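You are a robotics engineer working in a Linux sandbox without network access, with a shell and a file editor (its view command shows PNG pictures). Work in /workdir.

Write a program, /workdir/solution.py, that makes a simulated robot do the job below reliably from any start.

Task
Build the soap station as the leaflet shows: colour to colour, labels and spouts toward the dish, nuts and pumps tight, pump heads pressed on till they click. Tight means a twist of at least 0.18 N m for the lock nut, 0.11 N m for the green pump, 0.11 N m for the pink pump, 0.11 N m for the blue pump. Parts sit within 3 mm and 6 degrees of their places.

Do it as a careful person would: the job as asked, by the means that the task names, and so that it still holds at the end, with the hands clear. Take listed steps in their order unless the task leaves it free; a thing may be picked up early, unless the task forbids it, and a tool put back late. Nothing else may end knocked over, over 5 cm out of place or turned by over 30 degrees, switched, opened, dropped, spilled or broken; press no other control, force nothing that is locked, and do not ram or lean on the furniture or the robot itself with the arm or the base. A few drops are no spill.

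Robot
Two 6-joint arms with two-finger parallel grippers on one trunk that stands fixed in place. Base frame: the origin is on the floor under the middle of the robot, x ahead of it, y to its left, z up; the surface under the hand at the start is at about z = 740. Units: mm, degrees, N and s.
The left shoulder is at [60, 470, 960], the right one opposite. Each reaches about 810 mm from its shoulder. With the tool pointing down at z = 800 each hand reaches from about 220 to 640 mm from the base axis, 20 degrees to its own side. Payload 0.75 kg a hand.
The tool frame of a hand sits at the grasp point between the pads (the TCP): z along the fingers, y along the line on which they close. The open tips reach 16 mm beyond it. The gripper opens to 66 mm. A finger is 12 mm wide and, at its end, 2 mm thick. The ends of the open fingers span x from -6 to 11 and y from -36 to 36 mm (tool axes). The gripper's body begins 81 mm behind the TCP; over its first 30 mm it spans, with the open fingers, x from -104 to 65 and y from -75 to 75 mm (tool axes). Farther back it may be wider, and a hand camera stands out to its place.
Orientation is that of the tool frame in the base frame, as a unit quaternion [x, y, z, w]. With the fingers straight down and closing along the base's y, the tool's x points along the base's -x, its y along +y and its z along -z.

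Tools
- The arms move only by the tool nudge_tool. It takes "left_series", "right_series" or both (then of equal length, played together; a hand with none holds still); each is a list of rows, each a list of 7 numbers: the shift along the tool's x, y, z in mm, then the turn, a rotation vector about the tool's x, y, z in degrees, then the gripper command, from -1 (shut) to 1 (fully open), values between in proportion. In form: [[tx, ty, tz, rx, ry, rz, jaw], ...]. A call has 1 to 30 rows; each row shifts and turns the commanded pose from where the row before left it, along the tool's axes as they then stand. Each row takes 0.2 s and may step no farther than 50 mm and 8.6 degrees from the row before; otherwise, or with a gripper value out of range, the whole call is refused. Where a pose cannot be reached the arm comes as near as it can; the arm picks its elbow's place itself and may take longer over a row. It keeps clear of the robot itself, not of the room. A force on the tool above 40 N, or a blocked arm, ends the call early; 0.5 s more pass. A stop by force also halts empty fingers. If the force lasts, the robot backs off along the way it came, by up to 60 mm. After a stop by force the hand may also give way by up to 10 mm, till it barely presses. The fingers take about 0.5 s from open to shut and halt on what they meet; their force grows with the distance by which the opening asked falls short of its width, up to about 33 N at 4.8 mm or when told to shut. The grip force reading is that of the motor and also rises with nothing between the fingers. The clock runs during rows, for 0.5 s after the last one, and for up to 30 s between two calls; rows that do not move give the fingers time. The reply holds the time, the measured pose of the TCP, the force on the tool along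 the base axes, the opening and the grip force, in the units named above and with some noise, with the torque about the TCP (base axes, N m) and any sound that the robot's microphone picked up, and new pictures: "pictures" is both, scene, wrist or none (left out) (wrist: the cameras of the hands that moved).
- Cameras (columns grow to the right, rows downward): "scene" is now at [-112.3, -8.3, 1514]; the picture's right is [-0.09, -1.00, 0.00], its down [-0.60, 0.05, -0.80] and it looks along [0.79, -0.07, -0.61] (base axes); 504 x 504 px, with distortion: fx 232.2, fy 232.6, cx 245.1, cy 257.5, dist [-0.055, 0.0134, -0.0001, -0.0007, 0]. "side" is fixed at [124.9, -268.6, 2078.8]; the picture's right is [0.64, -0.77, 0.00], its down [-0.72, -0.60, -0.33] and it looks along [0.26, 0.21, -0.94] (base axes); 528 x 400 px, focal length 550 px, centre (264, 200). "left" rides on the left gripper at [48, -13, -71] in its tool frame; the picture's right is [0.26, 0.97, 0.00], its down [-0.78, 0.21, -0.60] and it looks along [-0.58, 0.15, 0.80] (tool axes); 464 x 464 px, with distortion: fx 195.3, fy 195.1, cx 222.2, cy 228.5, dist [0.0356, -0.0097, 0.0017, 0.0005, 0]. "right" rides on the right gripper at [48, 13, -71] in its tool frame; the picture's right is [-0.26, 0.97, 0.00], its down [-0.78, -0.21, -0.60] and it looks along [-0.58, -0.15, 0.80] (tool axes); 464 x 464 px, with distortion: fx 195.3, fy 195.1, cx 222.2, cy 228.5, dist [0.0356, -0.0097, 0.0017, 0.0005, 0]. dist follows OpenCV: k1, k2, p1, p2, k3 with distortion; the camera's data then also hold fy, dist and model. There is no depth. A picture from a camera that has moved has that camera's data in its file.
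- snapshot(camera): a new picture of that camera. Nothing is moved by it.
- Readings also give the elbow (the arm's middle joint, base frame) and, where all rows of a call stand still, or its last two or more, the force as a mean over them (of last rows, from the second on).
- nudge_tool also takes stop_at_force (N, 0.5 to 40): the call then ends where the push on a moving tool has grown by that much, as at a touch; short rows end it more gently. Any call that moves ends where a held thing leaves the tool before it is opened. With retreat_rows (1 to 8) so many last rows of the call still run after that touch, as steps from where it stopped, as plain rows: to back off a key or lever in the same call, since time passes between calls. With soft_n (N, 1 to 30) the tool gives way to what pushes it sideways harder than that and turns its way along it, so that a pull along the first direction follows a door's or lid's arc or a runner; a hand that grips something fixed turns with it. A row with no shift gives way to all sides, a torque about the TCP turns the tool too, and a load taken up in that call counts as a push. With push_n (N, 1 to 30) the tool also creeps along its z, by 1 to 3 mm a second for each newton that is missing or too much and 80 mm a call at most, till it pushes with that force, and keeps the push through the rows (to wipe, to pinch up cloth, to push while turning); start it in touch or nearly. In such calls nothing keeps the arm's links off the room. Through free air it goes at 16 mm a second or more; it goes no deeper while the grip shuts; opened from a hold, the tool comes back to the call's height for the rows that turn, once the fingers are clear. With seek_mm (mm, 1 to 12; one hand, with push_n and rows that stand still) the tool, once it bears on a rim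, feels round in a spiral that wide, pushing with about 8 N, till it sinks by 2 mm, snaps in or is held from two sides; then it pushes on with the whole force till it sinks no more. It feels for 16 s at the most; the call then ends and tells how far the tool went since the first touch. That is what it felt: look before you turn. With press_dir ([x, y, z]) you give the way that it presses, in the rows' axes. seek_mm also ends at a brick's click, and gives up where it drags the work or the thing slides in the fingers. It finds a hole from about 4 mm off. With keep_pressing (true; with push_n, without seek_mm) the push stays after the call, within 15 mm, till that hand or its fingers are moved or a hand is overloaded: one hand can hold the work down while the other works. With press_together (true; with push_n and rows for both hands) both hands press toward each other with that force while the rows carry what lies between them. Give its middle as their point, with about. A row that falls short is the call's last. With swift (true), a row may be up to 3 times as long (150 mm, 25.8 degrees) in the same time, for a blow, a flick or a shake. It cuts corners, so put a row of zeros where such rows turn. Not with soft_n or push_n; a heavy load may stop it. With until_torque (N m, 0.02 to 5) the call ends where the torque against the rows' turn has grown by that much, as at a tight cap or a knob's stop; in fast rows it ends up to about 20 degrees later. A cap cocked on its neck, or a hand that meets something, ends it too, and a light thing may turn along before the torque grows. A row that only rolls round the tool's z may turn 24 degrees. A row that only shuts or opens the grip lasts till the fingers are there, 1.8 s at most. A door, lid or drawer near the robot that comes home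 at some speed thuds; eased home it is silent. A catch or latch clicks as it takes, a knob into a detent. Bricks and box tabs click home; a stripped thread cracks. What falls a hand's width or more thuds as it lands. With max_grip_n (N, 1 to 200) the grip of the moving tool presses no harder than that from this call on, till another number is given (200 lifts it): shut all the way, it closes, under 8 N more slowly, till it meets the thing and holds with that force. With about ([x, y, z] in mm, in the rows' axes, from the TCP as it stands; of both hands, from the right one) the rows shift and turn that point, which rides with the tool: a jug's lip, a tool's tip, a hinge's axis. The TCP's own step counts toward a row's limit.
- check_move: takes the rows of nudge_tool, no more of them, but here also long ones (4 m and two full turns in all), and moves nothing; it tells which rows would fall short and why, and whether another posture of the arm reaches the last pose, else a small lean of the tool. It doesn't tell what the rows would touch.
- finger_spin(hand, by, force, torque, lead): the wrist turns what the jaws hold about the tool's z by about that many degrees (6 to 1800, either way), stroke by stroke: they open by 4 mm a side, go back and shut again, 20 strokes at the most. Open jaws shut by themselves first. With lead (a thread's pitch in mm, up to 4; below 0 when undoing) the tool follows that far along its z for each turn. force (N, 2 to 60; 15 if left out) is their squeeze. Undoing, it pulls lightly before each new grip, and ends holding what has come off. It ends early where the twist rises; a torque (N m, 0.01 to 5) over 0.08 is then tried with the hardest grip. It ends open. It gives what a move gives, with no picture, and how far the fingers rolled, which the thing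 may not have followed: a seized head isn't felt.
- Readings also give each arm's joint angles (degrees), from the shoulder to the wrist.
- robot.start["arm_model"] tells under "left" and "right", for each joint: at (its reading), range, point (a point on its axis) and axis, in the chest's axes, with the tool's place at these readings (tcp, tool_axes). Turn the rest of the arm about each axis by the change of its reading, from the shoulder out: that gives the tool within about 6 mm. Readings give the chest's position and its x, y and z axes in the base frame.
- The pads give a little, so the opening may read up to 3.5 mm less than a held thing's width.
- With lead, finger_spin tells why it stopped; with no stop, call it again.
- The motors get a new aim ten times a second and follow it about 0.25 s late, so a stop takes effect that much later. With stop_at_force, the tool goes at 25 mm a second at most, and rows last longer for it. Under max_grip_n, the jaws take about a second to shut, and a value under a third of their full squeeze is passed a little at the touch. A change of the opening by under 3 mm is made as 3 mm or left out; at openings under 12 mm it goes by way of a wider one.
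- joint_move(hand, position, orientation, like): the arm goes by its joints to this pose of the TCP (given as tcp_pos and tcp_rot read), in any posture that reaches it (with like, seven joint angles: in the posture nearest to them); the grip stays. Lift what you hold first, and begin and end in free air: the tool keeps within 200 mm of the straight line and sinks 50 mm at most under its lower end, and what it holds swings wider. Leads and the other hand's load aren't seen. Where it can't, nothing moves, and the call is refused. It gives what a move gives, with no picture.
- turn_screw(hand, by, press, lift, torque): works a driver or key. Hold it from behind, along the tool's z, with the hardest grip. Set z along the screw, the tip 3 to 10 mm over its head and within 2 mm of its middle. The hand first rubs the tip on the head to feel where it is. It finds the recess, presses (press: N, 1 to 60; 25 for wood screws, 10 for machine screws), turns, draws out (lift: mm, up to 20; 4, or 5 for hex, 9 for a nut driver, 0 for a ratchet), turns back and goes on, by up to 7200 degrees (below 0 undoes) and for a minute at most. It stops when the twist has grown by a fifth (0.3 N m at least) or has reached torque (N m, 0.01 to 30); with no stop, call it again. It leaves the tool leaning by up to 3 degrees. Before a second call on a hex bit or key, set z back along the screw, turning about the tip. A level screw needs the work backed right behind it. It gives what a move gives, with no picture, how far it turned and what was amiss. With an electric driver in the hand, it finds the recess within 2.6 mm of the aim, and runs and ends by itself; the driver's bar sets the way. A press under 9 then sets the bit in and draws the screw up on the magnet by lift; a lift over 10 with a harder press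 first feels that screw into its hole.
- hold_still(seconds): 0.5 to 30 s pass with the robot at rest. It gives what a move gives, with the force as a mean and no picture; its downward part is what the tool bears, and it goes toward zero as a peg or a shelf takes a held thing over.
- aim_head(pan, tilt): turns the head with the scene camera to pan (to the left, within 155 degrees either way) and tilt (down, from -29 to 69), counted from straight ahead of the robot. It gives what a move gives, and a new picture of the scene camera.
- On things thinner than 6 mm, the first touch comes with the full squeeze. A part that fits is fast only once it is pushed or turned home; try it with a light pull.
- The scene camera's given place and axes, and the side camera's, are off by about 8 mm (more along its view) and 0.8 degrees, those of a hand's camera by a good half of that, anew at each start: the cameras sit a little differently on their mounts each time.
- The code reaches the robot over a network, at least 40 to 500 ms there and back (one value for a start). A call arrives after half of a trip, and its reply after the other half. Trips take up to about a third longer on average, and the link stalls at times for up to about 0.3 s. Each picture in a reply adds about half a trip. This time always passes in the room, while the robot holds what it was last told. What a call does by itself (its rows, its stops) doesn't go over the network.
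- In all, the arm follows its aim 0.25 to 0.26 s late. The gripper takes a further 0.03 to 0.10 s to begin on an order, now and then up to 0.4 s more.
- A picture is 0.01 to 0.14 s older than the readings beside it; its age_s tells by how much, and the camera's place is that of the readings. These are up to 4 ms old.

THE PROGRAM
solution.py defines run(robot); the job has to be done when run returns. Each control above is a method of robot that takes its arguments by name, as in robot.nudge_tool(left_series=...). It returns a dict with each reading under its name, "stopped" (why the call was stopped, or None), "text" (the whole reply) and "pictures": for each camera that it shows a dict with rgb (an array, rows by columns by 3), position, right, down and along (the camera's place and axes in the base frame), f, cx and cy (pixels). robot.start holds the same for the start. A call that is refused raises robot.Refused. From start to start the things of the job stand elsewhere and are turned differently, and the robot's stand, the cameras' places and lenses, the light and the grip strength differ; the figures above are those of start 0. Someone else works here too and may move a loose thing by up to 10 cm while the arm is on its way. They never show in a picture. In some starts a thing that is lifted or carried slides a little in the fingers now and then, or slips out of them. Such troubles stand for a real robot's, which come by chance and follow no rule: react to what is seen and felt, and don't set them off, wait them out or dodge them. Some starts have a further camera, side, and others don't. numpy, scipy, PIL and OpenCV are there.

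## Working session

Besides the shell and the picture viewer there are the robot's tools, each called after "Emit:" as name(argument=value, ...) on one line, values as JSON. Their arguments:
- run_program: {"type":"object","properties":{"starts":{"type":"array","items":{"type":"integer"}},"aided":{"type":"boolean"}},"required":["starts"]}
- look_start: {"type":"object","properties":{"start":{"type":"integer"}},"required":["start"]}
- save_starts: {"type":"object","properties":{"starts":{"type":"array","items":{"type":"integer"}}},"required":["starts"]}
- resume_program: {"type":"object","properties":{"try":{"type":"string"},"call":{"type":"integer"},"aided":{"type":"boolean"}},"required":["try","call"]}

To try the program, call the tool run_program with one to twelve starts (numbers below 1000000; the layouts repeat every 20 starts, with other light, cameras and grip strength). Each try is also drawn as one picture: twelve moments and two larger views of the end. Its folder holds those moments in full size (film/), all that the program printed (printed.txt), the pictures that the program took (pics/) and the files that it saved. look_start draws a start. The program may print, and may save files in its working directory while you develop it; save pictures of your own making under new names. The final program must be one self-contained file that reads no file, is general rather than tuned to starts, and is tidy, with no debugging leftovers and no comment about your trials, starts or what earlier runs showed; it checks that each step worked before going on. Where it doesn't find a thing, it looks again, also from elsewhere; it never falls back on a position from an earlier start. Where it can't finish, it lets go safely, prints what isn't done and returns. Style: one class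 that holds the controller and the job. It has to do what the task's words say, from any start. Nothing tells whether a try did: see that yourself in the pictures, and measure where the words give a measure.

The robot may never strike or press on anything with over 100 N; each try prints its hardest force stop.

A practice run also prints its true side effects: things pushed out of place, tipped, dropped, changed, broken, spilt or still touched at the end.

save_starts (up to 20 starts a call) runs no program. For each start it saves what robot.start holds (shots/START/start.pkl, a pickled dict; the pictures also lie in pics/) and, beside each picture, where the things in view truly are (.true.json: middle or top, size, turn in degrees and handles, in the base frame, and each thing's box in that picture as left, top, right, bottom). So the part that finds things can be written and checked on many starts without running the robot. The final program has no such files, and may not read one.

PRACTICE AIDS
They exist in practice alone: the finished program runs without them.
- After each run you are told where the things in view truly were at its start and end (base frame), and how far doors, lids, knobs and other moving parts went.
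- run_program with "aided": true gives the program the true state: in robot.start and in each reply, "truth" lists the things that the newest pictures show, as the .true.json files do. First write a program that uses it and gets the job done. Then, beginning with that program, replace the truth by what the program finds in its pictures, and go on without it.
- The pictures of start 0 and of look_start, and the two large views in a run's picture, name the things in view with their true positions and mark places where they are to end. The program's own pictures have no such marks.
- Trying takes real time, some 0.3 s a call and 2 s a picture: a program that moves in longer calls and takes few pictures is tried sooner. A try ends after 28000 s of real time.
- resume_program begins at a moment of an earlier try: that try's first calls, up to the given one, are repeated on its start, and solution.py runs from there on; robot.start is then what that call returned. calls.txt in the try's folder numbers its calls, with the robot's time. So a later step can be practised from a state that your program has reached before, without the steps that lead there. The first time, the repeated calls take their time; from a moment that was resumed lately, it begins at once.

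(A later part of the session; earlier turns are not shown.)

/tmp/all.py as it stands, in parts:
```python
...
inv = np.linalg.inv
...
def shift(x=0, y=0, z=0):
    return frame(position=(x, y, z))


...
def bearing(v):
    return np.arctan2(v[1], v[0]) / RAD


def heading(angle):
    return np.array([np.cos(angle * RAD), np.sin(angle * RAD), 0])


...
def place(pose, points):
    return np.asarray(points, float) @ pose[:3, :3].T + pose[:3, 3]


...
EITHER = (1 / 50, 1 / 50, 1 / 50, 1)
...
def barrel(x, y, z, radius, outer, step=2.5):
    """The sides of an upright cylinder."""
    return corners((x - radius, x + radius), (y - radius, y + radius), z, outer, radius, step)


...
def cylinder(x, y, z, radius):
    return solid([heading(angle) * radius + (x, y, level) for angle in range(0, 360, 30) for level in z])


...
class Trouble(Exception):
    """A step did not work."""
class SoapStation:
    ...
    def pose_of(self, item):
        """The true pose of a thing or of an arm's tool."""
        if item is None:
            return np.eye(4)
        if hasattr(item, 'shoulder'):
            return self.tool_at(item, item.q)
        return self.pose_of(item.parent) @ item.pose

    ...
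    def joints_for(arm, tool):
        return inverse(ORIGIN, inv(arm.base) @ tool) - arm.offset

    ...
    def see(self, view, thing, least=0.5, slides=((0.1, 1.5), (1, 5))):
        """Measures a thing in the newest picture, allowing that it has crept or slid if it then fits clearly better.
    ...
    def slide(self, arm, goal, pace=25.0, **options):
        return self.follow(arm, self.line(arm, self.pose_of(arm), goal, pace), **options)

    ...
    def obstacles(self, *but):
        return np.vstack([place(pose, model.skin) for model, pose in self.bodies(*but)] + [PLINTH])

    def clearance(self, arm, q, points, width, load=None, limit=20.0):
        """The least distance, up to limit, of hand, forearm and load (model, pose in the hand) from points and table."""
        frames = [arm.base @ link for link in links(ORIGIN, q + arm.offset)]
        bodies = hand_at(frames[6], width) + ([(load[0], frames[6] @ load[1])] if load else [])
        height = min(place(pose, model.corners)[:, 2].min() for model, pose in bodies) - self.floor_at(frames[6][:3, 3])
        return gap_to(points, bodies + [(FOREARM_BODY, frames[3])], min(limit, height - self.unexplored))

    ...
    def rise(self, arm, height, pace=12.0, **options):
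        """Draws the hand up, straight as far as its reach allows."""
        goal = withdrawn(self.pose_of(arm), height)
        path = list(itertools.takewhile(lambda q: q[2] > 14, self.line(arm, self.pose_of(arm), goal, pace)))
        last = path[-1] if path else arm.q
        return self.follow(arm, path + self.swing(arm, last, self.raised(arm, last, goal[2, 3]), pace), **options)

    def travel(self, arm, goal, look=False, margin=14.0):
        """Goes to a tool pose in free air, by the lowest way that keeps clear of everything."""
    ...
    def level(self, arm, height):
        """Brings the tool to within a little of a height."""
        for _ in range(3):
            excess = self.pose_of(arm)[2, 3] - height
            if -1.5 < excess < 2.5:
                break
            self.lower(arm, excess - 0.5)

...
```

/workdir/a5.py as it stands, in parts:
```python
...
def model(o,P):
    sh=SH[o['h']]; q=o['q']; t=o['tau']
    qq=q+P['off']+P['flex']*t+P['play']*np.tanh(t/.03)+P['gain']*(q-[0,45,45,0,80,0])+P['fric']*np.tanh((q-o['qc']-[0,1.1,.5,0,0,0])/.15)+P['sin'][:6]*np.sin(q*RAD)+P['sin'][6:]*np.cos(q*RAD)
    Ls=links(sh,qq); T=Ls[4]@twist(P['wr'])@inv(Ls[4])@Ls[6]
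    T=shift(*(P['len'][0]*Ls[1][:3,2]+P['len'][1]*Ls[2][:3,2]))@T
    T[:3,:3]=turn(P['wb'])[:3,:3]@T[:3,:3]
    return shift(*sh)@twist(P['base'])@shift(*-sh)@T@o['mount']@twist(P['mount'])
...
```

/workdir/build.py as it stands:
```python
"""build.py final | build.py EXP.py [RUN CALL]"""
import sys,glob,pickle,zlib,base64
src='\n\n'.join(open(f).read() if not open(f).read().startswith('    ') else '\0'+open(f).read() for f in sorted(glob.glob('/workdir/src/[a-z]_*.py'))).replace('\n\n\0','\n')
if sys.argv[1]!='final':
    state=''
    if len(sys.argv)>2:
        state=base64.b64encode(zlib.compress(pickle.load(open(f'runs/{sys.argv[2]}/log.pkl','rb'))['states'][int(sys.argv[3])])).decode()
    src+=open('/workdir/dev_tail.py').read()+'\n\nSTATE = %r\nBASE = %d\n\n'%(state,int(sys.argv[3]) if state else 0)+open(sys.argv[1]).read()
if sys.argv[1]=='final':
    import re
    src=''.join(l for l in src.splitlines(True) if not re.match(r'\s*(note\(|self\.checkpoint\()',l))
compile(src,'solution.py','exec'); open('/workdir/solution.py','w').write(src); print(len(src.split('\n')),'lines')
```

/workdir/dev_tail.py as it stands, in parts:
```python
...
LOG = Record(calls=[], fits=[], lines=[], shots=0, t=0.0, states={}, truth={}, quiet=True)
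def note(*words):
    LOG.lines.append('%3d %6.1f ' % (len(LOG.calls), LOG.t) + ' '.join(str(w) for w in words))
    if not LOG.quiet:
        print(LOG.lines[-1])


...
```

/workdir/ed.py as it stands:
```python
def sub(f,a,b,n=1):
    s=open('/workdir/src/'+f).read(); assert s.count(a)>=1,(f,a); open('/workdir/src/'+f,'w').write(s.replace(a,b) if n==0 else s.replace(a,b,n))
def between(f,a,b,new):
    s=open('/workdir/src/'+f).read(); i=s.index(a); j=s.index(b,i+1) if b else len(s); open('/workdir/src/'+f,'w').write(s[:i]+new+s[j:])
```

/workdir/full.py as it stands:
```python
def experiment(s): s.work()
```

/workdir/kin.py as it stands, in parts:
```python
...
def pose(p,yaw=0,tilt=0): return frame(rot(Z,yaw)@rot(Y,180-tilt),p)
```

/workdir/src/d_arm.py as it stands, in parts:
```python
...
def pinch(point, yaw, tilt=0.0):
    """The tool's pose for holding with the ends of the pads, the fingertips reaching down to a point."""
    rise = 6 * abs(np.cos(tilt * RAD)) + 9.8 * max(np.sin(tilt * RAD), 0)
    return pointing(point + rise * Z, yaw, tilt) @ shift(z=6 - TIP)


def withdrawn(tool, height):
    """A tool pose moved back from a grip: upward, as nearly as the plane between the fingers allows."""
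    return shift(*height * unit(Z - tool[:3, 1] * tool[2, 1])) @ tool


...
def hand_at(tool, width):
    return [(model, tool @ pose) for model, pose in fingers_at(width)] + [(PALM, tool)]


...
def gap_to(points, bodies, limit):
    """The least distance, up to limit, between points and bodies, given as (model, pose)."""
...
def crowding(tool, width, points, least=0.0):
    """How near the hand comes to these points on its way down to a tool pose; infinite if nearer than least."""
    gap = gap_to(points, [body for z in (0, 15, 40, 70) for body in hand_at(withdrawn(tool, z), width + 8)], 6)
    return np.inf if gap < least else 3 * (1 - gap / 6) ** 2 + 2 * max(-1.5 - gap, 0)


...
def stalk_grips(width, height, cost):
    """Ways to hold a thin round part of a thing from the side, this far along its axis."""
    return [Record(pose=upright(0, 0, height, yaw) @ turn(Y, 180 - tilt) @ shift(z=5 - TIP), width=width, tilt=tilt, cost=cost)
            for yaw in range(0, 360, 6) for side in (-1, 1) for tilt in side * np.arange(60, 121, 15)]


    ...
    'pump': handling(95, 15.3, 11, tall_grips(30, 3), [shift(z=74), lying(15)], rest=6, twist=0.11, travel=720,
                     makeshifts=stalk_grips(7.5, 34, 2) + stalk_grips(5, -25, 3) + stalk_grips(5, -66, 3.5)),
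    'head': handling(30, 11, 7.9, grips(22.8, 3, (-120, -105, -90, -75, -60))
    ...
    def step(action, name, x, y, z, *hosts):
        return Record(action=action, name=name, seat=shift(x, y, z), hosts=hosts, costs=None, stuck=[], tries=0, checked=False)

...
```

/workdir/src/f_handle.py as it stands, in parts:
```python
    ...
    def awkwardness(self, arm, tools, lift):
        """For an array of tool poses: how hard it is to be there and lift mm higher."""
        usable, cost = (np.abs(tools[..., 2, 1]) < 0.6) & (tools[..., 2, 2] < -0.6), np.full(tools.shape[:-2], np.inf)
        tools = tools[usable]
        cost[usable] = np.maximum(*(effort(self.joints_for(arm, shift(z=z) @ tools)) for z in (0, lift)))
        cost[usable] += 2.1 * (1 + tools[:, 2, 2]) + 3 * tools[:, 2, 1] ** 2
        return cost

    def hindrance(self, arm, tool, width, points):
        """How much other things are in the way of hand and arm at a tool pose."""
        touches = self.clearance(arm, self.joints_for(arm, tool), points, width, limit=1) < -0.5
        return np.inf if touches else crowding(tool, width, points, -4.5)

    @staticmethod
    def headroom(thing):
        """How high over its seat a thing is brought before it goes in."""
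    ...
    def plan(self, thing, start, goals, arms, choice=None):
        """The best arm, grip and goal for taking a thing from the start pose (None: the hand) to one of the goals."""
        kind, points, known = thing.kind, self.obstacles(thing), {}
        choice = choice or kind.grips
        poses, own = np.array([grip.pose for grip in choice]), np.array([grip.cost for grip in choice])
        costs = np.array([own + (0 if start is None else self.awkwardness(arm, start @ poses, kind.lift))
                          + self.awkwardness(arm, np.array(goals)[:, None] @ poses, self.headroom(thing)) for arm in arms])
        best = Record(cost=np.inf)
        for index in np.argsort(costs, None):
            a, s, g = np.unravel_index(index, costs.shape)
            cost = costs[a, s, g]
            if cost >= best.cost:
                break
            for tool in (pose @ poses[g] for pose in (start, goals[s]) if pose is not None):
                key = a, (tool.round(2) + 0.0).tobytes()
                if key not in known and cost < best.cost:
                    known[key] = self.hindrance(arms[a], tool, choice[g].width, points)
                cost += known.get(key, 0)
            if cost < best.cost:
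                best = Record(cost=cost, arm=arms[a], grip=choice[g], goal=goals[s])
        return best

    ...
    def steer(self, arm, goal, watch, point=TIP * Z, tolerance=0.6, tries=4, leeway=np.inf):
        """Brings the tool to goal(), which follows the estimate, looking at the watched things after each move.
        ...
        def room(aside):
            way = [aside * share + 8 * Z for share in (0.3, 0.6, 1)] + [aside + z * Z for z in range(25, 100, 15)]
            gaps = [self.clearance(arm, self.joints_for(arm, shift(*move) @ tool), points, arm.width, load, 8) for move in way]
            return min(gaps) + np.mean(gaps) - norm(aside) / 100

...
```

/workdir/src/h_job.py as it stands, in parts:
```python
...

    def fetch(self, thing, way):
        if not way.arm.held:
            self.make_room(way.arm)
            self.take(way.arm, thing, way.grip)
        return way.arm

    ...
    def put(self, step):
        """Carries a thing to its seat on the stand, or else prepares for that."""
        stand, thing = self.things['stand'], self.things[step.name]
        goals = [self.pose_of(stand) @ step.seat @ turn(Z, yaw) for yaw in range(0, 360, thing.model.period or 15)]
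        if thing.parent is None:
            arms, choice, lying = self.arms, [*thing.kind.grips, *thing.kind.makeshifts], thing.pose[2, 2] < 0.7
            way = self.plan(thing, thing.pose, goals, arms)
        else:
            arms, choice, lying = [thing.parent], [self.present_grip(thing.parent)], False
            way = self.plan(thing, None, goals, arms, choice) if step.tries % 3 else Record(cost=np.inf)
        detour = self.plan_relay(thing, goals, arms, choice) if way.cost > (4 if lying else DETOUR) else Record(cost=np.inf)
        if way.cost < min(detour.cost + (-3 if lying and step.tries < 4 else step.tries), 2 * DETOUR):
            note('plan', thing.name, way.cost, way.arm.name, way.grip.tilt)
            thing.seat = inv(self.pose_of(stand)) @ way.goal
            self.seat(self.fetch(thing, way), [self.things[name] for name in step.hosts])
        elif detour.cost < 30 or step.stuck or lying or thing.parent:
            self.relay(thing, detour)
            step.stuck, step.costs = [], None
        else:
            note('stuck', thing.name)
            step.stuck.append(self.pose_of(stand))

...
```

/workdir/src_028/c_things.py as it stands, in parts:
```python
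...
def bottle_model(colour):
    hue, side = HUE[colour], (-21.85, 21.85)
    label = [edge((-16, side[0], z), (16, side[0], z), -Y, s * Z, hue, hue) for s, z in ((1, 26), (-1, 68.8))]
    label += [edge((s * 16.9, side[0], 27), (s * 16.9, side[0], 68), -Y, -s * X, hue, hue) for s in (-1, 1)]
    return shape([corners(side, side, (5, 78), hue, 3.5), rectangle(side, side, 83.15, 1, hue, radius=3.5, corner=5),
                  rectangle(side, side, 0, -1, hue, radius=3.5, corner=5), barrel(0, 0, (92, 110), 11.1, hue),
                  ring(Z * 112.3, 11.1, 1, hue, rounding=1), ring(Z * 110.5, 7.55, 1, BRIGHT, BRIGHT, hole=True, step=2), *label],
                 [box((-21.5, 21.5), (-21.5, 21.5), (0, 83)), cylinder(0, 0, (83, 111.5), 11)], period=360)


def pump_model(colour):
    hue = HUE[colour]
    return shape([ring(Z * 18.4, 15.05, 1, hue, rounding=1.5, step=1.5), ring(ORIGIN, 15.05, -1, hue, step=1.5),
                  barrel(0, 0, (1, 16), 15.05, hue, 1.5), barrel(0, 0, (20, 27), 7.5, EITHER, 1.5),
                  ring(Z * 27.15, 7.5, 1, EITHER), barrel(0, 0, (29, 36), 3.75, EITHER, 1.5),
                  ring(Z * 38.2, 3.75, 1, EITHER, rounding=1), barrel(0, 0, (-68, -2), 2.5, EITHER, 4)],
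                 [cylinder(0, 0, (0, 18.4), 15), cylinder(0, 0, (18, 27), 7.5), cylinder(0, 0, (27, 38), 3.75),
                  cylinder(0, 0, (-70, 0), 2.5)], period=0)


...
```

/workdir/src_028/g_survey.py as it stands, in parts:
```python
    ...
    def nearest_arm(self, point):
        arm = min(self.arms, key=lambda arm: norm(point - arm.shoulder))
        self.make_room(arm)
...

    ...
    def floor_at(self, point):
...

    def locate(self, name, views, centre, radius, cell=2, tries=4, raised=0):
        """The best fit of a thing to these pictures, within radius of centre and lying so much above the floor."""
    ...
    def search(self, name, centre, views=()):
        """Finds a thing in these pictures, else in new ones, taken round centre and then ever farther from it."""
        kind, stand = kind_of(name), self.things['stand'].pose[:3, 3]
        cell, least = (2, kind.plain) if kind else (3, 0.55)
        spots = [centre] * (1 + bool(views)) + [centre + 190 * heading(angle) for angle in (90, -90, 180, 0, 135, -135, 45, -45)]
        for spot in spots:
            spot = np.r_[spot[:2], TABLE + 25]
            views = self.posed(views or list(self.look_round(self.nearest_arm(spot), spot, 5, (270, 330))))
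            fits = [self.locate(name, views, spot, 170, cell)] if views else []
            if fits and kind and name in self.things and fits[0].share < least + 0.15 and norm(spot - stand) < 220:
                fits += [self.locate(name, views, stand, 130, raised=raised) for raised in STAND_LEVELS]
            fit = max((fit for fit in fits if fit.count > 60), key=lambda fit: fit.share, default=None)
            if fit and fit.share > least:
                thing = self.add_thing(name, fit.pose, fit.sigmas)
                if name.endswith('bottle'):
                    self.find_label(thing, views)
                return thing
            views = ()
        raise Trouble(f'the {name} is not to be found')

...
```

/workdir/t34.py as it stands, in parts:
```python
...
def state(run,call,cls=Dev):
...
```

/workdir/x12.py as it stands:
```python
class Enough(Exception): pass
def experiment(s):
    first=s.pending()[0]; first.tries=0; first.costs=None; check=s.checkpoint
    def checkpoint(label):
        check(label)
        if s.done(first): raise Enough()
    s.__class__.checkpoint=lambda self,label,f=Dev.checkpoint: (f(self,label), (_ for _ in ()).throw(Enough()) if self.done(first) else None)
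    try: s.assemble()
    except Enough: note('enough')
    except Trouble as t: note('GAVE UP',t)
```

View /workdir/v/a.png

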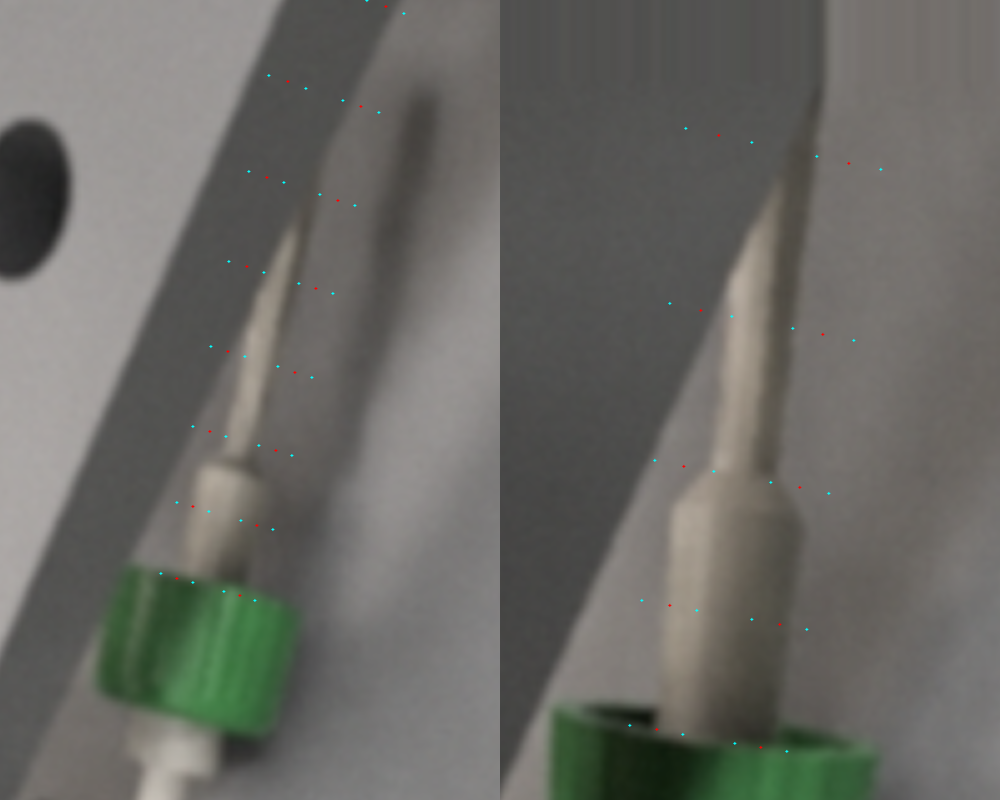

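```bash
cd /workdir && cat > e1.py <<'E'
from ed import *
sub('c_things.py',"barrel(0, 0, (-68, -2), 2.5, EITHER, 4)],","\n                  barrel(0, 0, (-16, -2), 5.5, EITHER, 3), barrel(0, 0, (-68, -21), 2.5, EITHER, 4)],")
sub('c_things.py',"rounding=1), \n","rounding=1),\n")
sub('c_things.py',"                  cylinder(0, 0, (-70, 0), 2.5)]","                  cylinder(0, 0, (-17, 0), 5.5), cylinder(0, 0, (-70, -17), 2.5)]")
sub('d_arm.py',"for yaw in range(0, 360, 6) for side in (-1, 1) for tilt in side * np.arange(60, 121, 15)]","for yaw in range(0, 360, 10) for side in (-1, 1) for tilt in side * np.arange(50, 131, 20)]")
sub('d_arm.py',"stalk_grips(7.5, 34, 2) + stalk_grips(5, -25, 3) + stalk_grips(5, -66, 3.5)","stalk_grips(7.5, 33, 2) + stalk_grips(5, -28, 3) + stalk_grips(5, -60, 3.5)")
between('f_handle.py',"    def hindrance(","    @staticmethod\n    def headroom",'''    def hindrance(self, arm, tool, width, firm, loose=np.zeros((0, 3))):
        """How much firm and loose things are in the way of hand and arm at a tool pose; open fingers may brush loose ones."""
        q = self.joints_for(arm, tool)
        if any(self.clearance(arm, q, points, width + spare, limit=1) < -0.5 for points, spare in ((firm, 5), (loose, -2))):
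            return np.inf
        return max(crowding(tool, width, firm, -1), crowding(tool, width, loose, -6))

''')
sub('f_handle.py',"""        kind, points, known = thing.kind, self.obstacles(thing), {}
""","""        kind, known = thing.kind, {}
        light = [other for other in self.things.values() if other.kind and other.parent is None and other is not thing]
        firm = self.obstacles(thing, *light)
        loose = np.vstack([np.zeros((0, 3))] + [place(other.pose, other.model.skin) for other in light])
""")
sub('f_handle.py',"choice[g].width, points)","choice[g].width, firm, loose)")
sub('h_job.py','''    def fetch(self, thing, way):''','''    def shoves(self, thing, arm, way):
        """The ways to push a thing along a heading with the shut fingers, as far as there is room for both."""
        skin, others, points = place(thing.pose, thing.model.skin), self.obstacles(thing), self.obstacles()
        spot = np.r_[place(thing.pose, 9 * Z)[:2], self.floor_at(thing.pose[:3, 3]) + 7]
        for yaw, tilt in itertools.product(bearing(way) + np.array([0, -25, 25]), (0, 20, 35, 42, 49)):
            tool, far = pinch(spot, yaw, tilt), 0
            while gap_to(skin, hand_at(tool, 0), 4) < 4:
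                tool = shift(*-2 * way) @ tool
            cost = self.awkwardness(arm, tool[None], 30)[0] + self.hindrance(arm, tool, 0, points)
            while cost < 8 and far < 60 and gap_to(others, [(thing.model, shift(*way * far) @ thing.pose)], 0) > -2 and self.clearance(
                    arm, self.joints_for(arm, shift(*way * (far + 7)) @ tool), others, 0, limit=2) >= 2:
                far += 3
            if far > 10:
                yield Record(arm=arm, tool=tool, way=way, far=far, cost=cost - far / 4)

    def shove(self, thing):
        """Pushes a thing that cannot be gripped where it lies to where it has more room."""
        arm, choice, best = self.nearest_arm(thing.pose[:3, 3]), [*thing.kind.grips, *thing.kind.makeshifts], Record(cost=np.inf)
        for angle in range(0, 360, 20):
            for push in sorted(self.shoves(thing, arm, heading(angle)), key=lambda push: push.cost)[:1]:
                end = shift(*push.way * push.far) @ thing.pose
                push.cost += min(self.plan(thing, end, [end], [arm], choice).cost, 25)
                note('shove?', angle, push.far, push.cost, push.tool[:3, 2])
                best = min(best, push, key=lambda push: push.cost)
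        if best.cost == np.inf:
            raise Trouble(f'the {thing.name} cannot be got at')
        hold, arm.jaw = inv(thing.pose) @ best.tool, -1.0
        self.see(self.travel(arm, withdrawn(best.tool, 70), look=True), thing)
        self.steer(arm, lambda: withdrawn(thing.pose @ hold, 25), [thing], tolerance=1.5)
        self.steer(arm, lambda: thing.pose @ hold, [thing], tolerance=1.5, tries=1)
        self.level(arm, best.tool[2, 3])
        start = self.pose_of(arm)
        self.slide(arm, shift(*best.way * (best.far + 4)) @ start, 5)
        self.slide(arm, start, 12)
        self.rise(arm, 70)
        self.search(thing.name, thing.pose[:3, 3] + best.way * best.far)

    def fetch(self, thing, way):''')
sub('h_job.py',"""        elif detour.cost < 30 or step.stuck or lying or thing.parent:
""","""        elif detour.cost == np.inf and thing.parent is None:
            self.shove(thing)
            step.costs = None
        elif detour.cost < 30 or step.stuck or lying or thing.parent:
""")
sub('g_survey.py',"""            fits = [self.locate(name, views, spot, 170, cell)] if views else []
""","""            for tray in self.trays if views and self.panels else ():
                fit = self.locate(tray.name, views, tray.pose[:3, 3], 30, 3)
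                tray.pose = fit.pose if fit.share > 0.65 and fit.count > 200 else tray.pose
            fits = [self.locate(name, views, spot, 170, cell)] if views else []
""")
E
python e1.py; grep -n "EITHER, 3)" -B2 -A3 src/c_things.py; cat > t37.py <<'E'
from t34 import *
job=state('028_start199',613); T=job.things; pump=T['green pump']; LOG.quiet=False
job.make_room=lambda arm:None
def stop(*a,**k): raise SystemExit
job.travel=stop
job.shove(pump)
E
time python t37.py
```

```text
90-                  ring(Z * 27.15, 7.5, 1, EITHER), barrel(0, 0, (29, 36), 3.75, EITHER, 1.5),
91-                  ring(Z * 38.2, 3.75, 1, EITHER, rounding=1),
92:                  barrel(0, 0, (-16, -2), 5.5, EITHER, 3), barrel(0, 0, (-68, -21), 2.5, EITHER, 4)],
93-                 [cylinder(0, 0, (0, 18.4), 15), cylinder(0, 0, (18, 27), 7.5), cylinder(0, 0, (27, 38), 3.75),
94-                  cylinder(0, 0, (-17, 0), 5.5), cylinder(0, 0, (-70, -17), 2.5)], period=0)
95-
  0    0.0 shove? 140 18 12.682300886370673 [-0.73  0.2  -0.66]
  0    0.0 shove? 160 24 7.067166484232903 [-0.75 -0.07 -0.66]
  0    0.0 shove? 180 27 6.310332136853601 [-0.75  0.   -0.66]
  0    0.0 shove? 200 15 12.660494005424415 [-0.71 -0.26 -0.66]
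  0    0.0 shove? 220 21 10.377539843323884 [-0.73 -0.2  -0.66]
real	0m4.874s
user	0m4.910s
sys	0m0.092s
```

```bash
cd /workdir && python build.py x12.py 028_start199 613
```

```text
2291 lines
```

Emit:
resume_program(try="028_start199", call=613, aided=true)

```text
start 199: the program ran to its end; ended at 1462 s after 64 calls; force stops 0; side effects: none; picture: runs/032_start199/film.png
truly, at the start (base frame, mm): soap station stand middle [445.0, 40.0, 800.0], turned -172.0 degrees; drip dish middle [389.0, -153.0, 752.0], turned -7.0 degrees; drip grid middle [380.0, -227.0, 754.0], turned -7.0 degrees; lock bar middle [420.0, -305.0, 760.0], turned -7.0 degrees; green pump bottle middle [462.0, 251.0, 800.0], turned -90.0 degrees; pink pump bottle middle [462.0, 399.0, 800.0], turned -90.0 degrees; blue pump bottle middle [479.0, 317.0, 800.0], turned 171.0 degrees; lock nut middle [508.0, -173.0, 753.0], turned -97.0 degrees; lock nut middle [485.0, -244.0, 753.0], turned -71.0 degrees; green pump middle [412.0, 323.0, 759.0], turned 132.0 degrees; green pump head middle [317.0, 250.0, 753.0], turned -25.0 degrees; pink pump middle [390.0, 251.0, 802.0], turned -90.0 degrees; pink pump head middle [317.0, 324.0, 753.0], turned -25.0 degrees; blue pump middle [390.0, 399.0, 802.0], turned -90.0 degrees; blue pump head middle [317.0, 398.0, 753.0], turned -25.0 degrees; pump bottle tray middle [426.0, 325.0, 779.0], turned -90.0 degrees
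truly, at the end (base frame, mm): soap station stand middle [330.0, 35.0, 800.0], turned 85.0 degrees; drip dish middle [365.0, 31.0, 760.0], turned 85.0 degrees; drip grid middle [364.0, 30.0, 766.0], turned 85.0 degrees; lock bar middle [295.0, 38.0, 841.0], turned 84.0 degrees; green pump bottle middle [290.0, -19.0, 808.0], turned 85.0 degrees; pink pump bottle middle [295.0, 37.0, 808.0], turned 84.0 degrees; blue pump bottle middle [301.0, 94.0, 808.0], turned 84.0 degrees; lock nut middle [305.0, 143.0, 855.0], turned -18.0 degrees; lock nut middle [286.0, -68.0, 855.0], turned -51.0 degrees; green pump middle [290.0, -19.0, 839.0], turned 24.0 degrees; green pump head middle [317.0, 250.0, 753.0], turned -25.0 degrees; pink pump middle [295.0, 37.0, 833.0], turned -127.0 degrees; pink pump head middle [317.0, 324.0, 753.0], turned -25.0 degrees; blue pump middle [301.0, 94.0, 833.0], turned -140.0 degrees; blue pump head middle [317.0, 398.0, 753.0], turned -25.0 degrees; soap stand tray middle [429.0, -233.0, 748.0], turned -97.0 degrees
```

```bash
cd /workdir && python tr.py $(ls runs | tail -1) | grep -v "shove?" | cut -c1-170 | head -70
```

```text
627 locate bottle tray share 0.77 n 746 [426.6 326.4 737.8 0.2 0.1 0.1] 0
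627 locate parts tray share 0.74 n 31 [426.3 -236.7 740.3 0.1 0 173.1] 0
627 locate green pump share 0.74 n 175 [368.8 292.3 758.8 58.4 75.5 -58.4] 0
627 ===== put green pump
627 truth green pump [276.9 -9.9 68 -76]
627 relay green pump 10.7 left 90 [495.9 351.8 759 -56.5 76.5 56.5]
636 gripped green pump 3.6 of 5 [0.8 -1.4 0.6 0.3 -0.5 0.8]
636 lift [-30.3 17.5 0] 10.4
646 ===== put green pump
646 truth green pump [316.9 -133.9 68 73]
646 plan green pump 1.9 left 50
657 gripped green pump 28.6 of 30 [0.5 0.1 -1.1 0.2 -0.6 -0.1]
657 lift [0 0 0] 14.3
664 fit stand BAD share 1.00 n 12 off 0.3 [0.1 0.2 0 0 0 0]
664 fit green pump SLID share 0.71 n 77 off 1.5 [1.2 0 -4.2 -0.5 -0.5 0.2]
671 hover [0.8 1 18.3 -0.3 1.1 0.1] >14.5 >9.8 >5.5
675 down [-0.4 0.2 5.6 -0.5 0.5 0.7]
677 left [0.7 0.3 5.9 -0.1 -0.1 0]
677 ===== put green pump
677 truth green pump [-57.3 35.1 115 -61]
677 enough
677 cpu 54
```

```bash
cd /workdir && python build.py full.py
```

```text
2282 lines
```

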